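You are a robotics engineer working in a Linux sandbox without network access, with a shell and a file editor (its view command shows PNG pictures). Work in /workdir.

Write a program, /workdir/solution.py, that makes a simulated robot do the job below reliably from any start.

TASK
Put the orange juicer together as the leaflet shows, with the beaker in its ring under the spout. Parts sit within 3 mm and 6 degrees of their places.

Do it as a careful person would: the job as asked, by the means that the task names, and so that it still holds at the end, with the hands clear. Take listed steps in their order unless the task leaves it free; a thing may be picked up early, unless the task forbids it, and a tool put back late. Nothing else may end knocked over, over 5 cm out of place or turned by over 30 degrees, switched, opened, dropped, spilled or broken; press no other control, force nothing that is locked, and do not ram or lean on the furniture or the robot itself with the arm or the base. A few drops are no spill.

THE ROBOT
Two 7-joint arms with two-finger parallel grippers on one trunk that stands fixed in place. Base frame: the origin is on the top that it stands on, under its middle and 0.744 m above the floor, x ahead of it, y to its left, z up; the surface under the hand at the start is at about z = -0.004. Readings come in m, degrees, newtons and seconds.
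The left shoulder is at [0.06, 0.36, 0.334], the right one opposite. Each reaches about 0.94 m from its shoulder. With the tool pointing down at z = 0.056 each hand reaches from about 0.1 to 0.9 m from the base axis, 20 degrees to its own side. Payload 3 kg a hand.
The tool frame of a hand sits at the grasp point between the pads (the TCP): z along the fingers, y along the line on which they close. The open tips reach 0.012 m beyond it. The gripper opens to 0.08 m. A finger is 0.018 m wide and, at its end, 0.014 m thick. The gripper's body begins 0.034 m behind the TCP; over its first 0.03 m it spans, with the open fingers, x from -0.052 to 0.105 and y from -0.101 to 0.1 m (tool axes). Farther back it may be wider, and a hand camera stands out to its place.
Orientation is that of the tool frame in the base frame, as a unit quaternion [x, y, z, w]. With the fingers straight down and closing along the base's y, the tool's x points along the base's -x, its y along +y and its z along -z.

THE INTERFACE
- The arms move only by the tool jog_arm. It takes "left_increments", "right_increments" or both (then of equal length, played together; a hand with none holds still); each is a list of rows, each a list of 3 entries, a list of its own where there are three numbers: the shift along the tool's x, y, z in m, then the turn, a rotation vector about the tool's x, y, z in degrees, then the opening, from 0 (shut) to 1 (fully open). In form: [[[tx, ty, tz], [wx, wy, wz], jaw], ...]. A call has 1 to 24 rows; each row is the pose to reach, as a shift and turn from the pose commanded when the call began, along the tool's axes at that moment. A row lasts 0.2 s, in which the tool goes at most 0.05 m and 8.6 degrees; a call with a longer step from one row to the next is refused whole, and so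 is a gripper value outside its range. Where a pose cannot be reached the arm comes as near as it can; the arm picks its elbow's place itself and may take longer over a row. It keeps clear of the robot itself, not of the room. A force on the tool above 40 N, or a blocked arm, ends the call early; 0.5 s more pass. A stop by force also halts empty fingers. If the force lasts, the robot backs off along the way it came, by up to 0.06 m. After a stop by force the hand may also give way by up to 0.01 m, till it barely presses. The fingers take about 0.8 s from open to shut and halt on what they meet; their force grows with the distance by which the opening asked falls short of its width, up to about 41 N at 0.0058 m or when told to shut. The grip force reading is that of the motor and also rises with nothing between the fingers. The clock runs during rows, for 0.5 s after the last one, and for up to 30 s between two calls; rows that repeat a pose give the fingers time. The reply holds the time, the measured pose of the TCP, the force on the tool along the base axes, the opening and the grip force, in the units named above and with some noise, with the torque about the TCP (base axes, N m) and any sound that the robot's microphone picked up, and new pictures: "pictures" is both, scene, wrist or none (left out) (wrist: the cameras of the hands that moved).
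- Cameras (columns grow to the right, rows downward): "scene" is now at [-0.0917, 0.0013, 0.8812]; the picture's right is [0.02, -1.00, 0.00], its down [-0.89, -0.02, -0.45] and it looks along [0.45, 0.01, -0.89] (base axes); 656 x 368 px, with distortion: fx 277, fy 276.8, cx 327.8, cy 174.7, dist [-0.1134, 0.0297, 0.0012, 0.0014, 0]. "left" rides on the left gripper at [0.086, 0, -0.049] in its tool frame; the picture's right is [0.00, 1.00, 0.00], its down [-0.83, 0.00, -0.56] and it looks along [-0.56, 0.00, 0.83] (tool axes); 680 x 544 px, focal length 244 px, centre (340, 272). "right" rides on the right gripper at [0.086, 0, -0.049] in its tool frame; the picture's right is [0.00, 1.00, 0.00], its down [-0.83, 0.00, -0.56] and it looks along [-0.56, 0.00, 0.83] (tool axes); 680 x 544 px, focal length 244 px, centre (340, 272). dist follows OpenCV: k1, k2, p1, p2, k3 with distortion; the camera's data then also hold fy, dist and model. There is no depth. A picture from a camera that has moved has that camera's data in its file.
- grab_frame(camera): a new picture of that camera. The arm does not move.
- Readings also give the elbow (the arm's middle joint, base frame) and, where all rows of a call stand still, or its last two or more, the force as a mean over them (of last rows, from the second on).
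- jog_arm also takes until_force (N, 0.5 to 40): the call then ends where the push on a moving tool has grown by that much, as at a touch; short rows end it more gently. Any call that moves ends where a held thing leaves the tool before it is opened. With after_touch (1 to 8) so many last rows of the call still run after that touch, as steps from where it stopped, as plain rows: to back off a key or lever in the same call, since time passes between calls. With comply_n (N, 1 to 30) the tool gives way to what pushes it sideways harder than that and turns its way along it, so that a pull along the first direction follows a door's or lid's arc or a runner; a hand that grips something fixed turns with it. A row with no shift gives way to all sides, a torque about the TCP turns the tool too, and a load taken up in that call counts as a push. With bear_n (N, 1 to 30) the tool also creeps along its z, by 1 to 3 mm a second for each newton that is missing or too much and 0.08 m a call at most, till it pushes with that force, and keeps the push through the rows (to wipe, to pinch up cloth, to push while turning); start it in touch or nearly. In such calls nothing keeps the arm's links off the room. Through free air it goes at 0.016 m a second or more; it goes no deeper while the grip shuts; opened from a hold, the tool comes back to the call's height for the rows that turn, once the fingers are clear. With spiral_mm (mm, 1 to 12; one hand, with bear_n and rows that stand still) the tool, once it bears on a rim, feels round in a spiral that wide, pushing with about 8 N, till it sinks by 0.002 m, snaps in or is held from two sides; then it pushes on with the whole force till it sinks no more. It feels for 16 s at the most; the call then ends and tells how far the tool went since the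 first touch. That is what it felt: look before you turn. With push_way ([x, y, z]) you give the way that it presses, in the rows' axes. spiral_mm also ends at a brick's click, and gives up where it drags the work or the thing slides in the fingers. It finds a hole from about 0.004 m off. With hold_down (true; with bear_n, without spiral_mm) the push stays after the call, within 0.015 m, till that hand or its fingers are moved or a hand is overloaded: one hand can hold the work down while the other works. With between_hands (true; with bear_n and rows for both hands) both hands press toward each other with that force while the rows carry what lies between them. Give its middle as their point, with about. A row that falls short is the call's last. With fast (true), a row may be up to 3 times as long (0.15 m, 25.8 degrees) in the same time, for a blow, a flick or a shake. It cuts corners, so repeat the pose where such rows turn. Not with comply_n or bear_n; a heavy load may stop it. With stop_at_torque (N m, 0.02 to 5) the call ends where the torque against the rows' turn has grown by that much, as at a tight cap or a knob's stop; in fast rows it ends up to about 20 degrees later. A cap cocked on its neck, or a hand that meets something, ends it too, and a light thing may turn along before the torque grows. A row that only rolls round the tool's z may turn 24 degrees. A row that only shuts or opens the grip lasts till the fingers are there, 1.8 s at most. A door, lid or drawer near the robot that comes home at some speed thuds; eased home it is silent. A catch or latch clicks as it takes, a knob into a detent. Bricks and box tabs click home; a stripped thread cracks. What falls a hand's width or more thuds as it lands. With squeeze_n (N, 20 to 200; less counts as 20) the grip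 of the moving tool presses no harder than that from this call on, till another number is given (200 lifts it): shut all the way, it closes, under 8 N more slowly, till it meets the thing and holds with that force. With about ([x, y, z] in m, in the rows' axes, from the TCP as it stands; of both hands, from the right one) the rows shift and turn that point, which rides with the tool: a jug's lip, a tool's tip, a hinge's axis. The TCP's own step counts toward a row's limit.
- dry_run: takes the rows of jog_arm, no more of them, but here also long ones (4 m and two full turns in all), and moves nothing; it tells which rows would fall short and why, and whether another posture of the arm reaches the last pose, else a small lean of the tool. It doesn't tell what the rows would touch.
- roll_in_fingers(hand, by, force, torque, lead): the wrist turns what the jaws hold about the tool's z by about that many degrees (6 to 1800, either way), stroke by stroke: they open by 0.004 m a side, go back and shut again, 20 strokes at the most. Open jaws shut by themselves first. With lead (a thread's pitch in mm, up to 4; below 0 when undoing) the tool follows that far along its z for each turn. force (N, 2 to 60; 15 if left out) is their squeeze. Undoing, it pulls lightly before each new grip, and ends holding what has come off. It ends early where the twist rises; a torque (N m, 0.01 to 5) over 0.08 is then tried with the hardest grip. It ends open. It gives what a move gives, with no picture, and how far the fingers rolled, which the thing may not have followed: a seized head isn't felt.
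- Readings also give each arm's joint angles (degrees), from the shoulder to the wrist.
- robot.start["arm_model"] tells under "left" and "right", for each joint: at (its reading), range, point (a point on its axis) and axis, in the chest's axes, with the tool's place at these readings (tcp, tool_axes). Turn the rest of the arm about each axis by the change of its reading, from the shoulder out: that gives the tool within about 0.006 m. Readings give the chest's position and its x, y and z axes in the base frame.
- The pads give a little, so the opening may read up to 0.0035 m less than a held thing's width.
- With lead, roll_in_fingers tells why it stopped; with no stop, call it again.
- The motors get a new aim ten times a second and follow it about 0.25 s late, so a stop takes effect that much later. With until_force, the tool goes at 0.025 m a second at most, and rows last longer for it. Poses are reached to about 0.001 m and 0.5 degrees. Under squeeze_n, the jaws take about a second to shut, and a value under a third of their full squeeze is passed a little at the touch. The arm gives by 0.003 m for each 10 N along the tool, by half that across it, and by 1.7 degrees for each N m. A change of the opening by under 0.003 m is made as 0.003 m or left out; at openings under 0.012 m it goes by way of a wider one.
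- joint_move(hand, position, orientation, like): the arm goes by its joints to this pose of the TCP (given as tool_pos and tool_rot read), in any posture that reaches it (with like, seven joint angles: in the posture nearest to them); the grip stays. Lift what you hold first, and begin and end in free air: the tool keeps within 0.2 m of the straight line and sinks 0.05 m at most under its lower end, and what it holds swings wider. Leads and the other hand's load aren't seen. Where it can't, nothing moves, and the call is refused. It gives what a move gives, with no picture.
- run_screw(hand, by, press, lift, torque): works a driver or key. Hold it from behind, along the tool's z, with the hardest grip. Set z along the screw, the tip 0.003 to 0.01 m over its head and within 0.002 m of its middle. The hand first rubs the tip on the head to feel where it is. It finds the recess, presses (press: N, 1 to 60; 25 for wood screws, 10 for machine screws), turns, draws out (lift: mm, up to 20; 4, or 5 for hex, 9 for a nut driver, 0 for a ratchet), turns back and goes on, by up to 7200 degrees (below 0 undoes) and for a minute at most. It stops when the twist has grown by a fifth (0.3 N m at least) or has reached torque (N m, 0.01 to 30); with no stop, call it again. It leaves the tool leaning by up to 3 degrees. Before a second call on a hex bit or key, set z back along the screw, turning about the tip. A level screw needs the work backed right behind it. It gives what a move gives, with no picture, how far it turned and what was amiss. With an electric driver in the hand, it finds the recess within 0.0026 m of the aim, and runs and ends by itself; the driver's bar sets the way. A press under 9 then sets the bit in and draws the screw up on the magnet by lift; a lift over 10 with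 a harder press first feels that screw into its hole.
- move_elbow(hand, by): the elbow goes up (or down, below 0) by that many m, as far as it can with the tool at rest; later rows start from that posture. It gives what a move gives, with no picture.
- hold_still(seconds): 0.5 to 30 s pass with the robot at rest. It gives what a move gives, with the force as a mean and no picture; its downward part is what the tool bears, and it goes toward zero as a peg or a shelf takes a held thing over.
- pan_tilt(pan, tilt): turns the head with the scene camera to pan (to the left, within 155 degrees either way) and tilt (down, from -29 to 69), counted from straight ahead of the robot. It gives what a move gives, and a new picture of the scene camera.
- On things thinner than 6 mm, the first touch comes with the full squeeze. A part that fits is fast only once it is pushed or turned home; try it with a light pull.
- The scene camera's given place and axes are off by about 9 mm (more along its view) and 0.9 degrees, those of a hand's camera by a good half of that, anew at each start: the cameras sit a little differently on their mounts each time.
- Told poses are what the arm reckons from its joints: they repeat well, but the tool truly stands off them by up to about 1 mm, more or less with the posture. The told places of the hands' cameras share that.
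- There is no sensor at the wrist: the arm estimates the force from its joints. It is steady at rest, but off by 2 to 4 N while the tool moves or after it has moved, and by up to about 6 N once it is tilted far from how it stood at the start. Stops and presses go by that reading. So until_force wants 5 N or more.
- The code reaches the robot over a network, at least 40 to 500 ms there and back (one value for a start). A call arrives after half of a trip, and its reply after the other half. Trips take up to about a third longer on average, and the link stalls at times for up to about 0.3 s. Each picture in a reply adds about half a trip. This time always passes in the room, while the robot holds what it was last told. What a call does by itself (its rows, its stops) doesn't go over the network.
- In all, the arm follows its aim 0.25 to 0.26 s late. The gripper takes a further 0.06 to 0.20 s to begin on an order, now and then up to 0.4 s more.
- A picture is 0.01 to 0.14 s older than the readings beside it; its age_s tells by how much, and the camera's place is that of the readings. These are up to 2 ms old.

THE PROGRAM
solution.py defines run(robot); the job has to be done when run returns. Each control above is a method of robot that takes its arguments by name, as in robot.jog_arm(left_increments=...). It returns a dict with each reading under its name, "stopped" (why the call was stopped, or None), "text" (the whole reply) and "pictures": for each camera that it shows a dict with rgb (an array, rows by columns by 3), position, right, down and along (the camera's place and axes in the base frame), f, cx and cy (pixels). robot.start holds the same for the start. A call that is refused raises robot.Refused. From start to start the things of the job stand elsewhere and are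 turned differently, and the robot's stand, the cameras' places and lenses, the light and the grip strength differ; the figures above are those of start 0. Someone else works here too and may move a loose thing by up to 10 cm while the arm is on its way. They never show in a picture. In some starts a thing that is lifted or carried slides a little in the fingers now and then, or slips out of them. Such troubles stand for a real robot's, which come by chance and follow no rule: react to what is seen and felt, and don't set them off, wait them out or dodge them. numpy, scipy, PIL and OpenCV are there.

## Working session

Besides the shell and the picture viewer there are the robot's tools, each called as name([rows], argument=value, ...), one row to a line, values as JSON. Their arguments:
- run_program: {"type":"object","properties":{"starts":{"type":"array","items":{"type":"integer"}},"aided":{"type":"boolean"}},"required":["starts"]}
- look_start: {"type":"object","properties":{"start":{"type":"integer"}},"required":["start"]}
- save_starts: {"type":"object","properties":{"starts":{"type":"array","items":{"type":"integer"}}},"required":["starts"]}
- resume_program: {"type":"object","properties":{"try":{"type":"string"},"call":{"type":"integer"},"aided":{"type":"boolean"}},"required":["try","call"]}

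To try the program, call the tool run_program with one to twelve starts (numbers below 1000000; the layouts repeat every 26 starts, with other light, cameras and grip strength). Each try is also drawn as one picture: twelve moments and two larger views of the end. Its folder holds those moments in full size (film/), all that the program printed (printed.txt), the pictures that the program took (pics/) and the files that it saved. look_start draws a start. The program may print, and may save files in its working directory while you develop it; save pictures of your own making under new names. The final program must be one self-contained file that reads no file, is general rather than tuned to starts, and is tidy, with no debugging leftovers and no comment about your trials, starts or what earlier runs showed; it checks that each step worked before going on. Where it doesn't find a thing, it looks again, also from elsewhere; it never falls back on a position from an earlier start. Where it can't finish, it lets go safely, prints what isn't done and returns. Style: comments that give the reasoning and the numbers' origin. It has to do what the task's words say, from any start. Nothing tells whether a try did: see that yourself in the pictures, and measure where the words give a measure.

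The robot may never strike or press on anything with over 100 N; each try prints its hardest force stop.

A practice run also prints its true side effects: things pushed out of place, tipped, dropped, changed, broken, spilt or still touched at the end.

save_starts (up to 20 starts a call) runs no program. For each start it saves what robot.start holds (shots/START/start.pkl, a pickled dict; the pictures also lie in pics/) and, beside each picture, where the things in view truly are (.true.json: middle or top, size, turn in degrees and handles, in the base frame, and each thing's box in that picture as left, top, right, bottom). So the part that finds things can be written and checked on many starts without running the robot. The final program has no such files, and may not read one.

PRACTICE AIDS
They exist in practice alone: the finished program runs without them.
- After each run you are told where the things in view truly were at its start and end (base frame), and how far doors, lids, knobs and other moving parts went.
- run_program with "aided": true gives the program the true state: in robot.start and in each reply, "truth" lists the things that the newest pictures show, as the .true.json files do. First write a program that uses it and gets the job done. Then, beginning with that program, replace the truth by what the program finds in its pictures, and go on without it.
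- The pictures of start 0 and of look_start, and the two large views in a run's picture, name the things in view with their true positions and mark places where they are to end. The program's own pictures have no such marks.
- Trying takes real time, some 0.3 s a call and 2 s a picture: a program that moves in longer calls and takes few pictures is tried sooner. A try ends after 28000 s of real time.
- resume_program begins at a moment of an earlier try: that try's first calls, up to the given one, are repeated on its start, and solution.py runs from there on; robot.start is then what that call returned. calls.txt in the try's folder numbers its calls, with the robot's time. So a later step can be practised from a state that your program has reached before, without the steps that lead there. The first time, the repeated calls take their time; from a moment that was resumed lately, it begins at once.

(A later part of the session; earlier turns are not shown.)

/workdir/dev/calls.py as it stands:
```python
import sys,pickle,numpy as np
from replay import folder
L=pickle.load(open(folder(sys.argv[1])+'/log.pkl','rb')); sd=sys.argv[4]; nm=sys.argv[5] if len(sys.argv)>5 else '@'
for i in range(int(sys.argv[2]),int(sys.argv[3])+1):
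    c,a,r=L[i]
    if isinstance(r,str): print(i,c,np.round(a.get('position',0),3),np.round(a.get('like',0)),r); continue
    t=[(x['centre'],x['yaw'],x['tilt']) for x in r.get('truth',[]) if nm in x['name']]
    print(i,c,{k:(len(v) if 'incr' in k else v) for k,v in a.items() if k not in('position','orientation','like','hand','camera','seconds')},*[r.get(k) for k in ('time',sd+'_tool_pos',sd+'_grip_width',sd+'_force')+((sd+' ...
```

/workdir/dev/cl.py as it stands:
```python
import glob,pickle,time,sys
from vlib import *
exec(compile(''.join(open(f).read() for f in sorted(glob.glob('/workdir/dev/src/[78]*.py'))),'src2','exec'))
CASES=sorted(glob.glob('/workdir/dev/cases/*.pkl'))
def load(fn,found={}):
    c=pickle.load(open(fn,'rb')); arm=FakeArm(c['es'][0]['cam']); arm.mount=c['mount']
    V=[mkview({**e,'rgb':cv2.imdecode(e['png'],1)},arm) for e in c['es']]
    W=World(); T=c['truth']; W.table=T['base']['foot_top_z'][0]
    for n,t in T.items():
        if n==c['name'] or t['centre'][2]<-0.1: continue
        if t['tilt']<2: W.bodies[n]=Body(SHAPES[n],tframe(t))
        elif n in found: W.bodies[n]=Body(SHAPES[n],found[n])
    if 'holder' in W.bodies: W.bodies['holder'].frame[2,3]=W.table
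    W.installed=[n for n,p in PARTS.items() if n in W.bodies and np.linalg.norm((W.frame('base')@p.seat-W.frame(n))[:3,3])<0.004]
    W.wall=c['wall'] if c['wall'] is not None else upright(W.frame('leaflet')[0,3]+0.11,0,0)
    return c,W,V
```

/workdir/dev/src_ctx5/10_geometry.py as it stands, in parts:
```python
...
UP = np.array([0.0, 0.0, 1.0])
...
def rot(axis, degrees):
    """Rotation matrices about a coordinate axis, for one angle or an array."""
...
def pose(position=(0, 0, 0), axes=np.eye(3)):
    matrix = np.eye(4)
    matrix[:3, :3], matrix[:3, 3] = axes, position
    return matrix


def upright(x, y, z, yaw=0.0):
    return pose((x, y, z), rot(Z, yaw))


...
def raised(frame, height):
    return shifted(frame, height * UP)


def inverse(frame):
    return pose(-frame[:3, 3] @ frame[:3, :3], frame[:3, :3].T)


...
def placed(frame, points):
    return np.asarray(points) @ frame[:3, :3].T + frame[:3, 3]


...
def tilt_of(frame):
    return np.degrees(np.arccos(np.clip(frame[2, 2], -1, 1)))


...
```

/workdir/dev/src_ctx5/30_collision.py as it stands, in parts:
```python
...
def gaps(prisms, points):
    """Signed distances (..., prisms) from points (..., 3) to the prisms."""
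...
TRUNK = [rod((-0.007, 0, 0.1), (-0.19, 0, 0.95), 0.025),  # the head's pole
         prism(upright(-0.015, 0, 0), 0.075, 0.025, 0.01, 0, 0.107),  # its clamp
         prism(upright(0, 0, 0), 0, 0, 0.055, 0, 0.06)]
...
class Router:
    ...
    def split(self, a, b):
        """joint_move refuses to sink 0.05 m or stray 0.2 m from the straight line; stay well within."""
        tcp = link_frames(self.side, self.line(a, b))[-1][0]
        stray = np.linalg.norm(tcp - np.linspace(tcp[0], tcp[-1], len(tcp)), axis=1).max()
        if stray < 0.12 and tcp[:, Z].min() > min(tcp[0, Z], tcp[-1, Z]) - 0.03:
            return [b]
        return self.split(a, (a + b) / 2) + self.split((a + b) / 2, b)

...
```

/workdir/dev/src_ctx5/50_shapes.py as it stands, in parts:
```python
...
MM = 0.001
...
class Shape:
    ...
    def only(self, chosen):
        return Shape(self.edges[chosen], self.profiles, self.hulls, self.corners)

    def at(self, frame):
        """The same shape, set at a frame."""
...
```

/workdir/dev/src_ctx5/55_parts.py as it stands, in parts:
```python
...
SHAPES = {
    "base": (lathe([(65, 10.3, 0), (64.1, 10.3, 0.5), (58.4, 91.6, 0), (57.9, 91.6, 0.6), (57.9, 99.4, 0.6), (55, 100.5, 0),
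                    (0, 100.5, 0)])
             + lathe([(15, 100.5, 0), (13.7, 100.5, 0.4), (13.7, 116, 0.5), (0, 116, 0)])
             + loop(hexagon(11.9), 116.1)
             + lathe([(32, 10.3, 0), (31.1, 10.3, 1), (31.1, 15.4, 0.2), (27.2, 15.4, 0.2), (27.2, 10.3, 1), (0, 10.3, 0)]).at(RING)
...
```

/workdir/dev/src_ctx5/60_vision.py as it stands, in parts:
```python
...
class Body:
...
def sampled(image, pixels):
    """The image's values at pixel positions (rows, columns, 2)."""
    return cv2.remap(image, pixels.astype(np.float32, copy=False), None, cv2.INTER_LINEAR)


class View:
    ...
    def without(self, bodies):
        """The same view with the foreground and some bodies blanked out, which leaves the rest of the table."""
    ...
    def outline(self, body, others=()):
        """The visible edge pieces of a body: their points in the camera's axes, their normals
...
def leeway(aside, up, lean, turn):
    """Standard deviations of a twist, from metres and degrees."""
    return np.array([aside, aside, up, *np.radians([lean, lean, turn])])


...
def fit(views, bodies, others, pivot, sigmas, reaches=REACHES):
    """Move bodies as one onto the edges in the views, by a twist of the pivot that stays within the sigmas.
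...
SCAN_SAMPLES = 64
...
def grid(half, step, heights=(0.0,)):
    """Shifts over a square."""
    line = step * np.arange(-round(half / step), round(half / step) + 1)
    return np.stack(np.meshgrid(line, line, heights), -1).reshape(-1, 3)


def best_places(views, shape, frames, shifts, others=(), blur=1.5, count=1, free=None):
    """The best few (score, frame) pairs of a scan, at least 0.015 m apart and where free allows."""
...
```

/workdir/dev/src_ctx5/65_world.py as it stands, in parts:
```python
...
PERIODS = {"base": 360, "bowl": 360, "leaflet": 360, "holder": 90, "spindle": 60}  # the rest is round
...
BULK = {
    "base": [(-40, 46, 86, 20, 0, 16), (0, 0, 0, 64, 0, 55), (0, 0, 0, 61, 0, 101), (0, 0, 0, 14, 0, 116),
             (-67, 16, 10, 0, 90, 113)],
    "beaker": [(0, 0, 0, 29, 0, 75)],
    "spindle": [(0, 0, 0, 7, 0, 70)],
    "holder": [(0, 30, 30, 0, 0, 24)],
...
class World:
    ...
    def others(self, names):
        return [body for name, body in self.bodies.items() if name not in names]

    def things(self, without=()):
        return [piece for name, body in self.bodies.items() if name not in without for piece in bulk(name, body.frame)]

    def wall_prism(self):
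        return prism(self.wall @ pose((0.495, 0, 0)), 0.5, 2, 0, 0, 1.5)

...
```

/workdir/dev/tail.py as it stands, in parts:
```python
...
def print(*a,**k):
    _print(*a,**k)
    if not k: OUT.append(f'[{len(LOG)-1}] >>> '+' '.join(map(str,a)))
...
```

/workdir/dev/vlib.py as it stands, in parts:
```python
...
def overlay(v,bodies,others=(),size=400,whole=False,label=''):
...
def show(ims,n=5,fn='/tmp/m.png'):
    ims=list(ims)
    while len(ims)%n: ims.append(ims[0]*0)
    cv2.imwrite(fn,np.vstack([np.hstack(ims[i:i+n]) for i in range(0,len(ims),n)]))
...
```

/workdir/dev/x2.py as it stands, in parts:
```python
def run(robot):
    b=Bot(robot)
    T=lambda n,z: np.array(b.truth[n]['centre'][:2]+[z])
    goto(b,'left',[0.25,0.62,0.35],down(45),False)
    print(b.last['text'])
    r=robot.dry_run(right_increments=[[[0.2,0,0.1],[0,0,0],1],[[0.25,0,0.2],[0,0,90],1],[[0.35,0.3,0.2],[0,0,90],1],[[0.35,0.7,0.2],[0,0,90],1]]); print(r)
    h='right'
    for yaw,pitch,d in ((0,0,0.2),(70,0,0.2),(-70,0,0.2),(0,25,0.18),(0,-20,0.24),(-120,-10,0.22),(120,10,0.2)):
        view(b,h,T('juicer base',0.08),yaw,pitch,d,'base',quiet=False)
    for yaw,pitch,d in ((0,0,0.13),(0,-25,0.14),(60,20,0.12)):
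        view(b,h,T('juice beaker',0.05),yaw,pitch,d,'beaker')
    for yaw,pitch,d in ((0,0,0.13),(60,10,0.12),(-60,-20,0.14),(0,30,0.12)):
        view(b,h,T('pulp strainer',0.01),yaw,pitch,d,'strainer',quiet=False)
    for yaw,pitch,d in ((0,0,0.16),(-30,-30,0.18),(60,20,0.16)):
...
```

```bash
cd /workdir/dev && export OMP_NUM_THREADS=1; cat > f4.py <<'E'
from cl import *
LYING={"beaker": (88,180), "spindle": (90,), "lemon cone": (113,), "orange cone": (119,), "cover": (142,), "bowl":(), "strainer":()}
def middle(name): return MM*max(r[-1] for r in BULK[name])/2*UP
def centred(name,place,axes): return pose(place-axes@middle(name),axes)
def resting(name,x,y,z,axes):
    f=centred(name,np.array([x,y,0]),axes)
    return raised(f,z-placed(f,SHAPES[name].edges['point'])[:,Z].min())
def unexplained(view,bodies):
    v=copy(view); v.open=view.open.copy()
    for b in bodies:
        local,normals,_=view.outline(b,bodies)
        px=view.pixels(local); t=normals@[[0,1],[-1,0]]*(0.003*view.focal/local[:,2:])
        cv2.polylines(v.open,np.stack([px-t,px+t],1).round().astype(np.int32),False,0,3)
    return v
def cube(h,s): return grid(h,s,s*np.arange(-round(h/s),round(h/s)+1))
def tally(views, shape, frames, shifts, others=(), blur=1.5):
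    total, seen = np.zeros((2, len(frames), len(shifts)))
    for view in views:
        directions = cv2.GaussianBlur(view.directions * view.open[..., None], (0, 0), blur) * float(np.hypot(1, blur / 1.5))
        moves = (shifts @ view.frame[:3, :3]).astype(np.float32)
        for k, frame in enumerate(frames):
            local, normals, weight = view.outline(Body(shape, frame), list(others) + view.foreground)
            if len(local) < 3:
                continue
            chosen = np.searchsorted(np.cumsum(weight), (np.arange(SCAN_SAMPLES) + 0.5) / SCAN_SAMPLES * weight.sum())
            pixels = view.pixels(local[chosen].astype(np.float32) + moves[:, None])
            wanted = np.c_[normals[:, 0] ** 2 - normals[:, 1] ** 2, 2 * normals.prod(1)][chosen]
            share = np.sqrt(weight.sum()) / SCAN_SAMPLES
            total[k] += share * (sampled(directions, pixels).reshape(len(shifts), -1) @ np.float32(wanted.ravel()))
            seen[k] += share * sampled(view.open, pixels).sum(1)
    return total,seen
import vlib
def ev(*a,**k):
    t,s=tally(*a,**k); return t-0.2*s
vlib.scan=ev
def settle(W,name,views,frame):
    shape=SHAPES[name]; others=W.others([name]); r=shape.edges['round']; body=shape.only(r) if r.any() else shape
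    for swing,reach,blur in ((12,0.009,2.5),(8,0.0045,2),(4,0.003,1.5)):
        frames=[centred(name,placed(frame,middle(name)),frame[:3,:3]@rot(X,a)@rot(Y,b)) for a in(-swing,0,swing) for b in(-swing,0,swing)]
        frame=best_places(views,body,frames,cube(reach,reach/3),others,blur)[0][1]
    if name in PERIODS:
        frame=best_places(views,shape.only(~r),[frame@upright(0,0,0,y) for y in range(0,PERIODS[name],4)],grid(0,1),others)[0][1]
    b=Body(shape,frame); sh=fit(views,[b],others,pose(placed(frame,middle(name))),leeway(.002,.002,3,3))[1]
    t,s=tally(views,shape,[b.frame],np.zeros((1,3)),others,0.5)
    return float(t-0.2*s),b.frame,float(t/(s+6)),sh
def hunt(W,name,views,near):
    shape=SHAPES[name]; others=W.others([name]); r=shape.edges['round']; body=shape.only(r) if r.any() else shape
    fresh=[unexplained(v,others) for v in views]
    coarse=[v.without([W.bodies['leaflet']]) for v in fresh]
    bare=[v.without(others) for v in fresh]
    t0=time.process_time()
    tiles=grid(0.2,0.1)[:,:2]+near[:2]; 
    taken=W.things([name,'bowl','beaker'])+[W.wall_prism()]+[(frame, (*size[:4], -0.025)) for frame, size in TRUNK]
    free=lambda p:gaps(taken,p).min(-1)>0
    axes=[np.eye(3)]+[rot(Z,y)@rot(Y,t) for t in LYING[name] for y in range(0,360 if t<180 else 1,15)]
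    if name=='spindle': axes=[np.eye(3)]+[rot(Z,y)@rot(Y,90) for y in range(0,180,7)]
    C=pose(middle(name)); body=body.at(inverse(C))
    A=best_places(bare,body,[resting(name,x,y,W.table,a)@C for x,y in tiles for a in axes],grid(.048,.004),blur=2,count=4,free=free)
    t1=time.process_time()
    B=best_places(coarse,body,[resting(name,*near[:2],W.table+z,a)@C for z in (0.03,0.09,0.15) for a in axes],grid(.072,.006,np.arange(-.027,.03,.006)),blur=2.5,count=4,free=free)
    t2=time.process_time()
    R=[(k,s0,*settle(W,name,fresh,f@inverse(C))) for k,Q in(('A',A),('B',B)) for s0,f in Q]
    return R,(t1-t0,t2-t1,time.process_time()-t2)
if __name__=='__main__':
  found={}; last=None; out={}
  for fn in CASES:
    tag=fn[19:-4]
    if int(tag[:2])%2!=int(sys.argv[1]): continue
    if tag[:2]!=last: found={}; last=tag[:2]
    c,W,V=load(fn,found); n=c['name']; t=c['truth'][n]
    R,ts=hunt(W,n,V,np.array(c['drop']))
    e=lambda f:np.linalg.norm(placed(f,middle(n)+(0,-0.0155*(n=='bowl'),0))-t['centre'])*1000
    ok=lambda f:e(f)<8 and min(abs(tilt_of(f)-t['tilt']),abs(180-tilt_of(f)-t['tilt'])+999*(n!='spindle'))<12
    good=[r for r in R if ok(r[3])]; bad=[r for r in R if not ok(r[3])]
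    g=max(good,key=lambda r:r[2],default=None); b=max(bad,key=lambda r:r[2],default=None)
    if g: found[n]=g[3]; out[tag]=g[3]
    d=lambda g:g and f'{g[0]} {g[1]:.0f} {g[2]:.0f} {g[4]:.2f} {g[5]:.2f} e{e(g[3]):.0f} t{tilt_of(g[3]):.0f}'
    print('ok ' if g and (not b or g[2]>b[2]) else 'BAD',tag,t['tilt'],''.join(r[0] for r in good),d(g),'|',d(b),round(sum(ts)),flush=True)
  pickle.dump(out,open(f'found{sys.argv[1]}.pkl','wb'))
E
(timeout 570 python3 -W ignore f4.py 0 > /tmp/a0 2>&1 &  timeout 570 python3 -W ignore f4.py 1 > /tmp/a1 2>&1; wait); cat /tmp/a0 /tmp/a1
```

```text
BAD 66_118_spi 0  None | A 27 18 0.50 0.28 e241 t82 12
ok  66_332_ora 119 A A 42 35 0.83 0.61 e1 t118 | A 13 26 0.68 0.28 e16 t109 11
ok  68_276_ora 119 A A 38 34 0.80 0.58 e1 t118 | A 29 23 0.60 0.29 e9 t109 9
ok  70_293_ora 119 AA A 18 25 0.77 0.58 e2 t119 | A 25 22 0.71 0.40 e18 t92 9
ok  72_067_bea 88 A A 26 27 0.50 0.32 e1 t87 | A 16 24 0.66 0.52 e166 t93 10
ok  80_060_bea 0 BB B 43 46 0.76 0.60 e1 t0 | B 18 18 0.40 0.20 e6 t179 11
BAD 80_092_spi 0  None | A 23 16 0.48 0.24 e284 t76 10
ok  80_125_bow 14 AAAABBBB A 16 71 0.77 0.61 e1 t13 | None 7
ok  80_163_str 0 AB A 64 48 0.62 0.36 e2 t1 | B 20 39 0.54 0.28 e12 t12 4
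ok  80_216_ora 0 ABB A 29 26 0.74 0.48 e1 t3 | A 14 22 0.65 0.26 e27 t142 10
ok  82_174_str 0 ABBB B 26 55 0.69 0.36 e5 t8 | B 11 12 0.29 0.12 e37 t7 4
BAD 82_252_lem 50  None | B 9 13 0.49 0.29 e3 t33 10
ok  82_286_ora 125 A A 32 29 0.82 0.55 e1 t125 | A 31 27 0.75 0.33 e17 t131 9
BAD 82_318_cov 18  None | B 26 26 0.48 0.19 e78 t156 11
BAD 84_101_spi 90 BBB B 9 20 0.69 0.47 e3 t87 | A 30 26 0.61 0.35 e248 t70 13
ok  84_144_bow 0 AAAABBBB A 47 85 0.84 0.60 e1 t1 | None 8
ok  84_177_str 0 ABBB A 77 55 0.70 0.43 e4 t1 | A 43 31 0.55 0.12 e239 t12 4
ok  84_213_lem 0 ABB B 24 33 0.71 0.61 e4 t6 | B 12 18 0.47 0.29 e19 t13 11
ok  84_247_ora 0 ABB B 28 27 0.72 0.46 e2 t4 | A 13 19 0.56 0.24 e25 t131 11
ok  88_063_bea 88 A A 24 28 0.53 0.31 e1 t87 | A 16 22 0.63 0.44 e153 t97 13
BAD 88_104_spi 0  None | A 19 14 0.52 0.33 e317 t70 13
ok  88_142_bow 30 BB B 49 70 0.72 0.48 e1 t30 | B 39 28 0.39 0.17 e7 t14 8
ok  88_195_str 0 A A 54 42 0.57 0.33 e4 t2 | A 15 29 0.53 0.22 e138 t22 4
ok  88_236_lem 113 A A 36 32 0.74 0.61 e1 t114 | A 12 12 0.40 0.19 e19 t113 12
BAD 88_268_ora 20 B B 24 24 0.82 0.52 e2 t12 | B 21 26 0.74 0.48 e36 t146 12
ok  65_060_bea 88 AB A 23 28 0.52 0.38 e1 t87 | A 11 7 0.27 0.16 e21 t83 12
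ok  67_475_cov 0 AABBBB B 61 48 0.59 0.41 e1 t0 | A 15 20 0.44 0.32 e294 t131 13
BAD 81_059_bea 88  None | A 11 10 0.31 0.19 e959 t70 10
ok  81_114_bow 19 BBBB B 63 78 0.79 0.58 e0 t19 | A 9 19 0.57 0.25 e265 t13 7
ok  81_146_str 5 A A 50 50 0.69 0.39 e2 t5 | A 2 15 0.46 0.14 e279 t18 4
ok  81_199_ora 20 BB B 29 29 0.81 0.64 e1 t19 | B 20 25 0.73 0.40 e32 t151 9
ok  83_063_bea 0 AB B 43 38 0.61 0.45 e1 t0 | B 31 18 0.39 0.20 e12 t177 11
ok  83_100_spi 0 B B 3 11 0.43 0.27 e1 t0 | A 13 10 0.40 0.25 e319 t75 10
BAD 83_138_bow 65  None | A 6 14 0.46 0.21 e173 t15 7
ok  83_181_str 10 BBB B 28 40 0.63 0.43 e1 t13 | B 1 -4 0.14 0.09 e77 t28 4
ok  83_221_lem 15 BBB B 22 30 0.76 0.62 e1 t16 | A 10 11 0.39 0.29 e250 t102 11
ok  83_260_ora 0 A A 32 30 0.76 0.54 e0 t2 | A 19 28 0.71 0.33 e27 t141 10
ok  85_210_lem 21 BB B 14 22 0.69 0.51 e2 t16 | B 12 16 0.53 0.29 e10 t15 10
ok  85_249_ora 0 A A 39 33 0.81 0.58 e3 t2 | A 13 30 0.75 0.31 e28 t140 10
BAD 85_285_cov 142  None | A 20 22 0.38 0.21 e16 t154 14
ok  87_060_bea 0 AB B 37 38 0.74 0.51 e0 t0 | B 30 23 0.51 0.22 e5 t179 12
ok  87_095_spi 90 BBB B 21 25 0.69 0.48 e1 t87 | A 31 23 0.57 0.33 e182 t78 12
ok  87_129_bow 0 AAAABBB B 119 86 0.80 0.60 e1 t0 | B 62 63 0.63 0.30 e4 t13 8
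ok  87_178_str 6 ABB B 9 45 0.70 0.43 e1 t5 | B 9 26 0.49 0.25 e21 t13 5
ok  87_214_lem 0 BBB B 23 43 0.83 0.68 e1 t1 | B 13 22 0.61 0.31 e30 t138 11
ok  87_251_ora 0 BB B 29 38 0.83 0.59 e2 t1 | B 31 32 0.77 0.39 e32 t147 12
```

```bash
cd /workdir/dev && export OMP_NUM_THREADS=1; cat > f5.py <<'E'
from f4 import *
ims=[]
for tag in ('66_118','72_067','84_101','88_063','87_095','85_285'):
    fn=[f for f in CASES if tag in f][0]; c,W,V=load(fn); n=c['name']
    R,_=hunt(W,n,V,np.array(c['drop'])); t=c['truth'][n]
    R=[r for r in R if np.linalg.norm(placed(r[3],middle(n))-t['centre'])>0.008]; r=max(R,key=lambda r:r[2]); print(tag,placed(r[3],middle(n))*1000)
    ims+=[overlay(v,[Body(SHAPES[n],r[3])],W.others([n]),size=220,label=tag) for v in V]
show(ims,8)
E
python3 -W ignore f5.py
```

```text
66_118 [ 33.21 264.71   7.05]
72_067 [613.72 204.29  23.43]
84_101 [600.08 214.52   2.97]
88_063 [584.72  44.77  41.19]
87_095 [ 34.2 265.8   2.6]
85_285 [ 522.11 -265.4    26.65]
```

View /tmp/m.png

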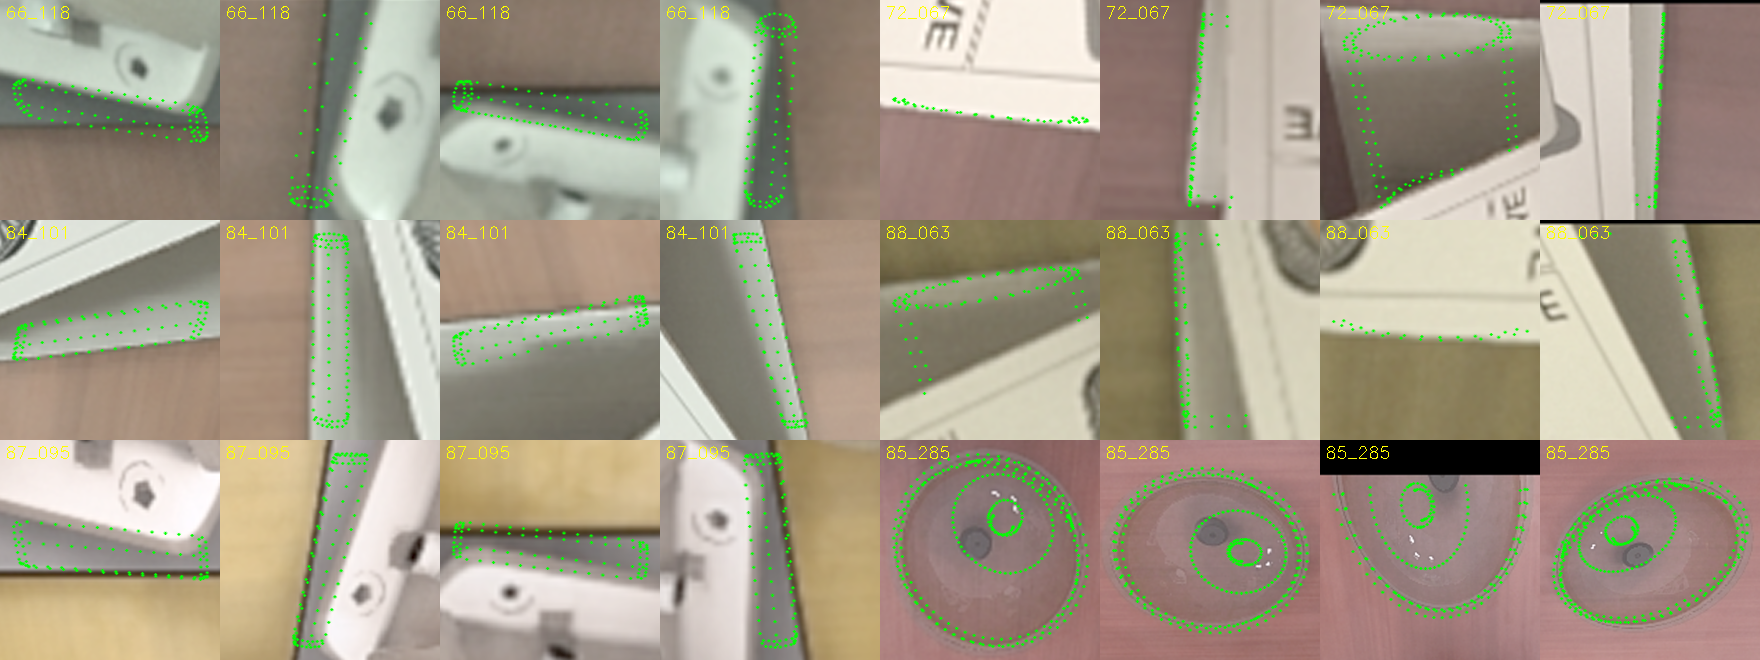

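```bash
cd /workdir/dev && export OMP_NUM_THREADS=1; python3 calls.py 025_start77 196 221 right strainer | grep -v "grab_frame\|dry_run" | sed 's/right_increments/n/' | cut -c1-230; python3 calls.py 025_start70 58 66 left beaker | grep -v "grab_frame\|dry_run"| cut -c1-230;  python3 calls.py 025_start70 58 66 right beaker | grep -v "grab_frame\|dry_run"| cut -c1-230
```

```text
196 joint_move {} 363.4 [0.2541, 0.0448, 0.2114] 0.0302 [-0.4, -1.7, -0.4] ([0.255, 0.045, 0.201], 60.0, 0)  
198 hold_still {} 364.8 [0.2544, 0.0447, 0.2116] 0.0302 [-0.4, -1.8, -0.4] ([0.255, 0.045, 0.201], 60.0, 0)  
200 jog_arm {'n': 2, 'until_force': 10} 367.1 [0.2537, 0.0447, 0.1921] 0.0302 [-0.7, 0.4, 0.2] ([0.254, 0.045, 0.182], 60.0, 0)  
201 hold_still {} 368.3 [0.2537, 0.0447, 0.1923] 0.0302 [-0.7, 0.3, 0.2] ([0.254, 0.045, 0.182], 60.0, 0)  
203 jog_arm {'n': 2, 'until_force': 10} 370.3 [0.2543, 0.0454, 0.1825] 0.0302 [-0.8, -0.1, -0.6] ([0.255, 0.045, 0.172], 60.0, 0)  
204 jog_arm {'n': 7, 'until_force': 7} 373.2 [0.2542, 0.0459, 0.1369] 0.03 [-1.7, -0.5, -0.3] ([0.255, 0.046, 0.122], 61.0, 0) stopped in row 6 (right hand): the force on the tool changed by as muc 
205 jog_arm {'n': 10, 'bear_n': 12, 'push_way': [-0.005708616774381758, 0.0027154393407017186, 0.9999800188422319], 'spiral_mm': 3} 379.6 [0.2551, 0.043, 0.1371] 0.03 [-1.0, 3.6, 0.9] ([0.256, 0.043, 0.123], 61.0, 1) stopped in ro
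206 jog_arm {'n': 3, 'until_force': 7} 380.8 [0.2551, 0.0431, 0.1366] 0.03 [-1.6, 2.2, 1.7] ([0.256, 0.043, 0.122], 61.0, 1) stopped in row 2 (right hand): the force on the tool changed by as muc 
207 jog_arm {'n': 5} 382.4 [0.2553, 0.042, 0.2118] 0.03 [-0.9, -0.2, 0.1] ([0.256, 0.042, 0.197], 61.0, 0)  
208 joint_move {} 383.6 [0.2535, 0.045, 0.2116] 0.03 [-0.8, -0.1, -0.5] ([0.254, 0.045, 0.197], 66.0, 1)  
210 hold_still {} 385.0 [0.2537, 0.045, 0.2116] 0.03 [-1.0, -0.3, -0.5] ([0.254, 0.045, 0.197], 66.0, 0)  
212 jog_arm {'n': 2, 'until_force': 10} 387.2 [0.2542, 0.0434, 0.1961] 0.03 [-1.3, 0.1, 0.3] ([0.255, 0.043, 0.181], 66.0, 0)  
213 hold_still {} 388.4 [0.2542, 0.0434, 0.1962] 0.03 [-1.3, 0.1, 0.2] ([0.255, 0.043, 0.182], 66.0, 0)  
215 jog_arm {'n': 2, 'until_force': 10} 390.4 [0.255, 0.0446, 0.1862] 0.03 [-0.2, -0.1, -1.1] ([0.256, 0.044, 0.172], 66.0, 0)  
216 jog_arm {'n': 7, 'until_force': 7} 393.5 [0.255, 0.0451, 0.1361] 0.03 [-2.3, 0.4, -0.2] ([0.256, 0.045, 0.122], 66.0, 0) stopped in row 6 (right hand): the force on the tool changed by as muc 
217 jog_arm {'n': 10, 'bear_n': 12, 'push_way': [-0.007521429071523588, 0.006591252337944208, 0.9999499904981947]} 395.7 [0.2552, 0.0457, 0.136] 0.0302 [-0.4, 1.3, 2.8] ([0.256, 0.046, 0.122], 63.0, 0) stopped in row 7 (right hand
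218 jog_arm {'n': 2} 397.3 [0.2551, 0.0456, 0.1373] 0.0553 [-0.7, -0.1, -0.1] ([0.256, 0.045, 0.122], 63.0, 0)  
219 jog_arm {'n': 5} 399.0 [0.2549, 0.0454, 0.2076] 0.0553 [-0.7, -0.1, 0.0] ([0.256, 0.045, 0.122], 63.0, 0)  
220 hold_still {} 400.2 [0.2548, 0.0454, 0.2074] 0.0553 [-0.7, 0.0, 0.0] ([0.256, 0.045, 0.122], 63.0, 0)  
58 jog_arm {'right_increments': 6, 'until_force': 10} 114.9 [-0.2542, 0.7357, 0.3052] 0.0801 [0.9, 2.3, 0.9] ([0.337, 0.111, 0.062], -128.0, 0)  
59 hold_still {} 116.0 [-0.2542, 0.7357, 0.3052] 0.0801 [0.7, 2.3, 0.8] ([0.337, 0.111, 0.061], -128.0, 0)  
61 jog_arm {'right_increments': 2, 'until_force': 10} 118.9 [-0.2542, 0.7357, 0.3052] 0.0801 [0.7, 2.0, 0.8] ([0.335, 0.111, 0.052], -128.0, 0)  
62 jog_arm {'right_increments': 3, 'until_force': 7} 120.1 [-0.2542, 0.7358, 0.3052] 0.0801 [0.7, 2.1, 0.7] ([0.334, 0.112, 0.043], -128.0, 0) stopped in row 2 (right hand): the force on the tool passed its limit  
63 jog_arm {'right_increments': 10, 'bear_n': 12, 'push_way': [0.005942757963585613, 0.004083146622355929, 0.9999740054328647]} 122.7 [-0.2542, 0.7357, 0.3052] 0.0801 [0.8, 2.1, 0.9] ([0.335, 0.112, 0.043], -128.0, 0)  
64 jog_arm {'right_increments': 2} 124.3 [-0.2542, 0.7357, 0.3052] 0.0801 [0.9, 2.1, 0.6] ([0.335, 0.112, 0.043], -128.0, 0)  
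65 jog_arm {'right_increments': 5} 125.9 [-0.2542, 0.7357, 0.3051] 0.0801 [0.8, 2.1, 0.6] ([0.335, 0.112, 0.043], -128.0, 0)  
66 jog_arm {'right_increments': 2} 126.9 [-0.2542, 0.7357, 0.3052] 0.0801 [0.8, 2.0, 0.8] ([0.335, 0.112, 0.043], -128.0, 0)  
58 jog_arm {'right_increments': 6, 'until_force': 10} 114.9 [0.3381, 0.1107, 0.0937] 0.0559 [2.2, 0.6, -1.2] ([0.337, 0.111, 0.062], -128.0, 0)  
59 hold_still {} 116.0 [0.3381, 0.1106, 0.0936] 0.0559 [2.1, 0.5, -1.3] ([0.337, 0.111, 0.061], -128.0, 0)  
61 jog_arm {'right_increments': 2, 'until_force': 10} 118.9 [0.3363, 0.1108, 0.0842] 0.0559 [0.6, 0.3, -1.1] ([0.335, 0.111, 0.052], -128.0, 0)  
62 jog_arm {'right_increments': 3, 'until_force': 7} 120.1 [0.3355, 0.111, 0.075] 0.0559 [1.6, 1.3, -0.2] ([0.334, 0.112, 0.043], -128.0, 0) stopped in row 2 (right hand): the force on the tool passed its limit  
63 jog_arm {'right_increments': 10, 'bear_n': 12, 'push_way': [0.005942757963585613, 0.004083146622355929, 0.9999740054328647]} 122.7 [0.3364, 0.1119, 0.0751] 0.0559 [1.2, 1.7, 11.3] ([0.335, 0.112, 0.043], -128.0, 0)  
64 jog_arm {'right_increments': 2} 124.3 [0.3363, 0.1118, 0.075] 0.0759 [1.2, 1.4, -0.4] ([0.335, 0.112, 0.043], -128.0, 0)  
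65 jog_arm {'right_increments': 5} 125.9 [0.3362, 0.1106, 0.1394] 0.0759 [2.2, 1.6, -1.8] ([0.335, 0.112, 0.043], -128.0, 0)  
66 jog_arm {'right_increments': 2} 126.9 [0.3366, 0.1117, 0.1452] 0.0759 [1.3, -0.4, -1.3] ([0.335, 0.112, 0.043], -128.0, 0)  
```

```bash
cd /workdir/dev && export OMP_NUM_THREADS=1; python3 - <<'E'
import pickle,glob
for n,i in ((77,217),(70,62),(68,423)):
    L=pickle.load(open(f'/workdir/runs/025_start{n}/log.pkl','rb')); print(L[i][2]['stopped']); print([l for l in L[i][2]['text'].split('\n') if 'joint' in l or 'torque' in l or 'sound' in l])
E
grep -h "lower\|PLAN" ../runs/025_start{69,71,73,74,76,67}/dev.txt | awk '/PLAN/{printf "\n%s %s: ",$3,$4} /lower/{gsub(/.*lower /,""); printf "%s | ",$0}' | cut -c1-260 | sort | grep "|"
```

```text
stopped in row 7 (right hand): the force on the tool passed its limit at 89 N (the readings are from after the stop); the commanded pose is now the measured one
['left_wrist_torque: [0.13, 0.2, 0.08]', 'left_joint angles: [-128.2, -8.1, -1.6, 132.1, -0.5, 56.0, 0.6]', 'right_wrist_torque: [-0.06, -0.14, 0.02]', 'right_joint angles: [51.2, 4.7, 12.9, 147.4, -3.2, 27.7, -104.5]', "right joints allow a turn about the tool's z of: [220.0, -100.0]"]
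stopped in row 2 (right hand): the force on the tool passed its limit at 40 N (the readings are from after the stop); the commanded pose is now the measured one
['left_wrist_torque: [-0.19, -0.16, -0.1]', 'left_joint angles: [-128.4, -8.2, -1.5, 132.3, -0.2, 55.7, 0.0]', 'right_wrist_torque: [-0.07, 0.1, 0.02]', 'right_joint angles: [54.6, 25.1, 4.6, 127.7, -3.4, 27.3, -119.8]', "right joints allow a turn about the tool's z of: [280.0, -130.0]"]
stopped in row 4 (right hand): the force on the tool passed its limit at 40 N (the readings are from after the stop); the commanded pose is now the measured one
['left_wrist_torque: [0.0, -0.06, 0.2]', 'left_joint angles: [-128.3, -8.2, -1.5, 132.3, -0.3, 55.8, 0.3]', 'right_wrist_torque: [0.08, 0.1, -0.04]', 'right_joint angles: [36.8, 32.7, 2.7, 126.4, -4.6, 20.9, -86.7]', "right joints allow a turn about the tool's z of: [250.0, -160.0]"]
beaker 1.56: [ 0.6  0.8 -0.6] F [0.2 0.7 0.1] | 
beaker 1.68: [-0.3 -0.1 -0.2] F [-0.9  0.7  2.4] | 
beaker 1.76: [0.3 1.4 0.5] F [-0.4 -0.9  2.5] | 
beaker 1.90: [ 0.9 -0.3 -0.2] F [ 1.3  0.5 -1.7] | 
beaker 2.21: [-0.1  0.5 -0.6] F [ 1.1  0.6 -0.2] | 
beaker 3.10: [0.9 0.1 0. ] F [-0.3  0.5  1.5] | 
bowl 1.54: [-0.  -0.5 -0.2] F [-0.1  0.7 -1.6] | 
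bowl 2.04: [-0.2 -0.4 -0.1] F [-0.8  0.3 -1.4] | 
bowl 3.08: [ 0.4 -0.4  0.1] F [ 0.2  0.7 -1.7] | 
bowl 3.26: [ 0.5  0.1 -0.9] F [-1.3  1.4 -5.6] | 
bowl 3.50: [-0.2  0.2 -1. ] F [-0.4 -0.7 -2.3] | 
bowl 3.62: [-0.5 -0.7 -0.2] F [-0.5  0.7 -0.5] | 
cover 0.87: [0.9 0.5 0.4] F [-0.3  0.9  1.2] | 
cover 0.88: [-0.2  0.1  0.9] F [-3.  -0.1  1.7] | 
cover 1.09: [-0.8 -0.1  0.4] F [-0.1 -0.8  0.4] | 
cover 2.17: [-0.  -0.7  0.8] F [ 0.9 -0.1 -1.2] | 
cover 2.62: [0.8 0.8 0.2] F [ 2.2 -0.5 -2.4] | 
cover 3.32: [0.7 0.  0.7] F [0.  0.6 2.7] | 
lemon cone: [ 0.  -0.  28.5] F [0.3 1.2 0.9] | [-0.2  0.6  0.3] F [ 0.2 -0.1  0.8] | 
lemon cone: [ 0.  -0.2 28.3] F [0.4 0.  0.9] | [ 0.6  0.1 27.9] F [ 0.2 -0.1  0.7] | [ 0.5  0.2 27.5] F [1.  0.  0.4] | [-0.1  0.2 -0.5] F [ 0.2 -0.5  1.4] | 
lemon cone: [ 0.2  0.7 -0.4] F [0.2 1.7 1.1] | 
lemon cone: [ 0.2 -0.2 27.3] F [-0.8  0.   0.3] | [ 0.2  0.4 28.8] F [0.  0.9 1.8] | [ 0.4  0.6 28.8] F [-1.1  0.8  0.6] | [-0.1  0.4 29.1] F [-0.5  0.2  0.6] | [-0.3  0.2 28.9] F [-0.5  0.   3. ] | [-1.  -0.  -0.1] F [-2.   0.3  0.9] | 
lemon cone: [ 0.3 -1.2 28.5] F [0.7 0.9 0.9] | [ 0.8 -0.6 28.6] F [0.5 0.5 0.2] | [ 0.1 -0.6 28.6] F [0.8 0.6 0.7] | [ 0.5 -1.  28.1] F [1.4 0.2 0.2] | [-0.1 -1.1 27.9] F [ 2.   0.  -0.6] | [ 0.2 -1.  27.6] F [ 0.4  0.2 -0.5] | [-0.3 -0.4 -0.2] F [ 1.7  0.  -0
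lemon cone: [ 0.4  0.6 29. ] F [ 0.3 -0.8 -0.1] | [-0.2  0.1 28.6] F [ 0.9 -0.1 -0.6] | [0.2 0.4 0.4] F [ 0.7 -1.5 -0.5] | 
orange cone: [ 0.2  0.2 -0.4] F [ 1.3 -1.8 -1.2] | 
orange cone: [ 0.3 -0.1  0.3] F [ 0.8 -0.2 -1.1] | 
orange cone: [ 0.5 -0.2 -0.5] F [-2.4  0.5  0.9] | 
orange cone: [-0.   0.2 -0.4] F [ 2.3 -0.7  0.4] | 
orange cone: [-0.3 -0.3  0.2] F [-1.2  0.6  1.1] | 
orange cone: [0.1 0.3 0.6] F [-3.5  1.1 -1. ] | 
spindle 1.15: [ 0.   0.3 -0.8] F [0.2 0.7 1. ] | 
spindle 1.19: [-0.   0.3  0.1] F [0.5 0.5 0.1] | 
spindle 1.22: [-0.2  0.4 -0.1] F [ 0.6 -0.3  1.8] | 
spindle 1.67: [ 0.6  0.1 14. ] F [-0.3  1.3 -2.7] | [-0.2  0.2 -1.5] F [-0.1  1.  -0.3] | 
spindle 1.72: [-0.2  0.7  0.1] F [-0.4  0.  -2.4] | 
spindle 3.10: [ 0.1 -0.3 -0.3] F [ 0.2 -0.5 -0.2] | 
strainer 2.05: [0.7 0.8 0.4] F [-1.   1.5  0. ] | 
strainer 2.14: [0.3 0.7 0.8] F [ 0.3 -0.2  1.6] | 
strainer 2.79: [-0.1 -0.3  0.5] F [-2.2  3.4  3.2] | 
strainer 4.13: [-0.5 -0.4  8.7] F [ 1.7  0.1 -1.5] | [1.2 0.1 6.5] F [ 1.7  0.5 -0.7] | [0.5 0.1 0.4] F [ 1.1  0.  -0.5] | 
strainer 4.29: [-0.2 -0.7  0.4] F [ 1.5  0.2 -0.4] | 
strainer 5.23: [-0.2 -0.   0.7] F [1.5 0.5 0.1] | 
```

```bash
cd /workdir/dev && awk '/PLAN spindle/{n++} /PLAN bowl/{exit} n>=2' ../runs/025_start66/dev.txt | grep -v "STOPPED\|spiral" | cut -c1-170; awk '/PLAN bowl/{n++} /PLAN lemon/{exit} n>=1' ../runs/025_start70/dev.txt | grep -v "STOPPED\|spiral"| cut -c1-170;  awk '/PLAN strainer/{n++} /PLAN lemon/{exit} n>=1' ../runs/025_start67/dev.txt | grep -v "STOPPED\|spiral"| cut -c1-170
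```

```text
[37] PLAN bowl 3.07 ('left', 0, True) cpu 1 t 57.20
[37] PLAN strainer 3.27 ('right', 0, True) cpu 1 t 57.20
[36] PLAN strainer 4.06 ('left', -10, True) cpu 2 t 61.00
```

```bash
cd /workdir/dev && cat > seg.sh <<'E'
# seg.sh TRY from to
awk -F'[][]' -v a=$2 -v b=$3 '$2+0>=a && $2+0<=b && /^\[/' /workdir/runs/*$1/dev.txt | grep -v "STOPPED\|spiral" | cut -c1-${4:-170}
E
sh seg.sh 025_start66 130 215; echo; sh seg.sh 025_start70 125 225; echo;  sh seg.sh 025_start67 215 250
```

```text
[132]    follow base 1 True [0.72] moved 0.3 err [0.5 0.9 0.1] yaw -0.4
[135]    follow spindle 1 True [0.45, 0.27, 0.31, 0.29] moved 3.4 err [ 6.4  4.5 -4.9] yaw -0.2
[138]    follow spindle 1 True [0.34, 0.32, 0.24, 0.1] moved 7.7 err [-0.2  0.4 -4.9] yaw -0.6
[143]    grip 0.35 0.41 change [ -0.9  -0.  -11.    0.   10.   -0. ] w 12.90 err [-3.8 -3.1  7.3] yaw -9.3 tilt 10.1/0
[148]    grip 0.57 0.56 change [ 0.1 -0.   0.   0.   0.  -0. ] w 12.80 err [-0.2  0.2  7.2] yaw -9.1 tilt 0.2/10
[148]    follow base 1 True [0.77] moved 0.3 err [0.2 0.7 0.1] yaw -1.0
[151]    grip 0.40 0.35 change [ 0.  -0.1 -0.   0.   0.  -0. ] w 12.80 err [ 0.1 -0.1  7.3] yaw -8.1 tilt 0.1/10
[151]    follow base 1 True [0.76] moved 0.1 err [0.1 0.7 0.1] yaw -1.0
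[153]    lower [-1.   0.  21.4] F [ 0.6 -1.8  0.4]
[155]    lower [-4.3  3.2 15.3] F [ 0.7 -0.4 -0.6]
[158]    lower [-4.8  3.2 17.8] F [ 1.3 -1.  -0.3]
[160]    lower [-1.8  1.3 12.2] F [ 0.7 -0.8 -0.4]
[164]    lower [-2.   1.5 18.1] F [ 0.5 -0.9 -1.1]
[166]    lower [-3.7  3.8 16.4] F [-0.8 -1.4  0.2]
[169]    lower [-2.5  4.5 19.8] F [ 0.5 -1.9  0. ]
[171]    lower [-5.3  3.9 13.4] F [ 1.7 -1.4 -0.6]
[174]    lower [-4.3  4.7 16.3] F [ 1.7 -1.  -0.3]
[176]    lower [-3.6  3.3 15.5] F [1.9 0.  0. ]
[177] >>> Trying again: the spindle stays 0.015 m over its seat.
[181]    grip 0.51 0.64 change [  2.9   0.1  -0.   -0.  -10.1   0. ] w 12.10 err [ 5.2 -4.2  3. ] yaw -1.2 tilt 10.1/13
[181]    follow base 1 True [0.77] moved 0.2 err [0.3 0.7 0.1] yaw -1.0
[184]    grip 0.51 0.40 change [ 0.   0.  -0.  -0.  -0.1 -0. ] w 12.10 err [ 0.2 -0.1  2.3] yaw -0.1 tilt 0.2/3
[184]    follow base 1 True [0.79] moved 0.2 err [0.1 0.7 0.1] yaw -1.0
[186]    lower [-0.   0.4  1.8] F [ 0.1 -0.7  0.5]
[192]    follow base 1 True [0.78] moved 0.3 err [0.  0.5 0.1] yaw -0.9
[192] PLAN bowl 2.97 ('left', 0, True) cpu 1 t 365.30
[202]    follow bowl 1 True [0.72] moved 0.8 err [-0.  -0.6  0.1] yaw -1.7
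[205]    follow bowl 1 True [0.66, 0.63, 0.13, 0.21] moved 0.2 err [ 0.1 -0.5  0.1] yaw -0.1
[208]    follow bowl 1 True [0.53, 0.53, 0.21, 0.16] moved 0.5 err [-0.1 -0.1  0.1] yaw -1.5
[213]    grip 0.73 0.66 change [ 0.3  0.2 -0.7 -0.5  0.1  0.2] w 3.90 err [-0.6 -0.3  0.7] yaw -1.7 tilt 0.8/1

[126]    grip 0.64 0.45 change [-0.  -0.  -0.1 -0.  -0.1  0. ] w 12.00 err [-1.2 -0.2 -0.3] yaw 0.2 tilt 0.2/2
[126]    follow base 1 True [0.77] moved 0.3 err [ 0.  -0.5  0.5] yaw 0.3
[128]    lower [-0.2  0.3 -0.7] F [1.  0.  0.5]
[134]    follow base 1 True [0.83] moved 0.3 err [ 0.3 -0.3  0.5] yaw 0.2
[134] PLAN bowl 3.04 ('left', 0, True) cpu 1 t 223.20
[143]    follow bowl 1 True [0.77] moved 4.5 err [0.1 0.1 0.5] yaw -0.4
[146]    follow bowl 1 True [0.74] moved 0.5 err [ 0.6 -0.   0.5] yaw -0.4
[149]    follow bowl 1 True [0.72] moved 0.3 err [ 0.6 -0.2  0.5] yaw -0.2
[154]    grip 0.72 0.59 change [ 0.5 -0.3 -0.2 -0.4  0.3 -0.4] w 3.90 err [1.1 0.5 1.1] yaw -1.7 tilt 0.7/1
[159]    grip 0.82 0.65 change [-0.4  0.4 -0.3 -0.  -0.1  0.1] w 3.90 err [0.4 0.4 0.7] yaw -1.9 tilt 0.3/0
[159]    follow base 1 True [0.78] moved 1.0 err [-0.7 -0.5  0.5] yaw 0.5
[162]    grip 0.85 0.68 change [-0.2 -0.1  0.2 -0.  -0.   0.2] w 3.90 err [ 0.3 -0.3  1.5] yaw -1.6 tilt 0.3/0
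[162]    follow base 1 True [0.73] moved 0.5 err [-0.4 -0.1  0.5] yaw 0.4
[164]    lower [-0.5 -1.3  4.5] F [ 0.3 -0.6  0.4]
[166]    lower [-0.2 -1.3  4.9] F [0.1 0.8 4.1]
[169]    lower [-0.3 -1.3  4.8] F [-1.7  0.2  0.7]
[171]    lower [-0.1 -1.   4.4] F [-2.3 -1.1  0. ]
[174]    lower [-0.1 -0.4  3.6] F [0.3 2.5 0.2]
[176]    lower [ 2.9 -0.4 -0.5] F [-2.3  0.8 -0.6]
[181]    follow base 1 True [0.71] moved 2.5 err [ 1.6 -0.   0.5] yaw -0.7
[181] PLAN strainer 3.28 ('right', 0, True) cpu 1 t 331.00
[190]    travel right True 5 [ 104.   16.  -55.  154. -142.  -21.   20.]
[193]    follow strainer 1 True [0.67, 0.67, 0.13, 0.19] moved 1.0 err [0.7 0.  0.5]
[196]    follow strainer 1 True [0.58, 0.56, 0.21, 0.22] moved 0.2 err [ 1.  -0.1  0.5]
[199]    follow strainer 1 True [0.46, 0.46, 0.38, 0.26] moved 0.4 err [0.6 0.3 0.5]
[204]    grip 0.79 0.63 change [ 0.2 -0.5 -1.   0.2  0.1  0. ] w 30.40 err [ 0.5 -0.5  0.7]
[205] REFUSED joint_move it found no way there; nothing moved
[207] REFUSED joint_move it found no way there; nothing moved
[210]    travel right True 6 [ 72.   4.  -1. 133.   0.  44. -85.]
[213]    grip 0.43 0.65 change [-1.1  0.4  2.9 -0.3 -2.   0. ] w 30.40 err [ 0.7 -0.2  3.7] tilt 1.9/2
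[213]    follow base 1 True [0.68, 0.69, 0.53, 0.24] moved 0.5 err [ 2.  -0.3  0.5] yaw -1.0
[216]    grip 0.81 0.65 change [ 0.1  0.  -0.   0.   0.   0. ] w 30.40 err [1.4 0.1 1.6]
[216]    follow base 1 True [0.73] moved 0.1 err [ 2.  -0.2  0.5] yaw -1.0
[218]    lower [-0.1 -0.4  5.8] F [ 0.8 -0.4  0.3]
[220]    lower [-2.8  0.1  4.8] F [ 3.2  0.  -0.5]
[221] >>> Trying again: the strainer stays 0.005 m over its seat.
[225]    grip 0.46 0.68 change [-0.1  0.3  3.8  0.  -0.5  0.1] w 30.20 err [ 1.1 -0.8  1.4] tilt 0.6/0
[225]    follow base 1 True [0.84] moved 1.8 err [ 0.3 -0.1  0.5] yaw -0.1

[217]    follow strainer 1 True [0.44, 0.45, 0.15, 0.2] moved 0.4 err [-0.9  0.2 -0.4]
[222]    grip 0.08 0.33 change [-4.2 -0.1 -5.   0.2 17.  -0.1] w 30.40 err [ 0.9  0.6 41. ] tilt 17.0/26
[227]    grip 0.31 0.39 change [ 0.7  0.1  1.7  0.4  0.9 -0.2] w 30.20 err [ 0.9  0.3 19.7] tilt 1.0/8
[227]    follow base 1 True [0.53, 0.56, 0.13, 0.03] moved 0.4 err [ 1.  -0.3 -0.4] yaw -0.9
[230]    grip 0.36 0.18 change [ 0.5  0.2  0.3  0.   0.9 -0. ] w 30.20 err [ 1.4 -1.  17. ] tilt 0.8/8
[230]    follow base 1 True [0.58, 0.58, 0.07, 0.14] moved 0.0 err [ 1.  -0.2 -0.4] yaw -0.7
[232]    lower [-0.5 -0.4  8.7] F [ 1.7  0.1 -1.5]
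[234]    lower [1.2 0.1 6.5] F [ 1.7  0.5 -0.7]
[235] >>> Trying again: the strainer stays 0.007 m over its seat.
[239]    grip 0.28 0.58 change [ 1.5 -0.1  5.6  0.1 -0.  -0.1] w 30.20 err [ 0.4 -0.6  1.6] tilt 0.2/0
[239]    follow base 1 True [0.49, 0.53, 0.12, 0.07] moved 1.8 err [-0.6  0.6 -0.4] yaw 0.7
[242]    grip 0.71 0.57 change [-0.1 -0.3  0.1 -0.  -0.  -0. ] w 30.20 err [ 0.5 -0.1  1. ] tilt 0.2/1
[242]    follow base 1 True [0.53, 0.54, 0.1, 0.09] moved 0.3 err [-0.7  0.8 -0.4] yaw 0.5
[244]    lower [0.5 0.1 0.4] F [ 1.1  0.  -0.5]
[250]    follow base 1 True [0.48, 0.56, 0.13, 0.14] moved 1.3 err [-0.   1.8 -0.4] yaw -1.6
[250] PLAN lemon cone 2.72 ('left', 0, True) cpu 1 t 466.40
```

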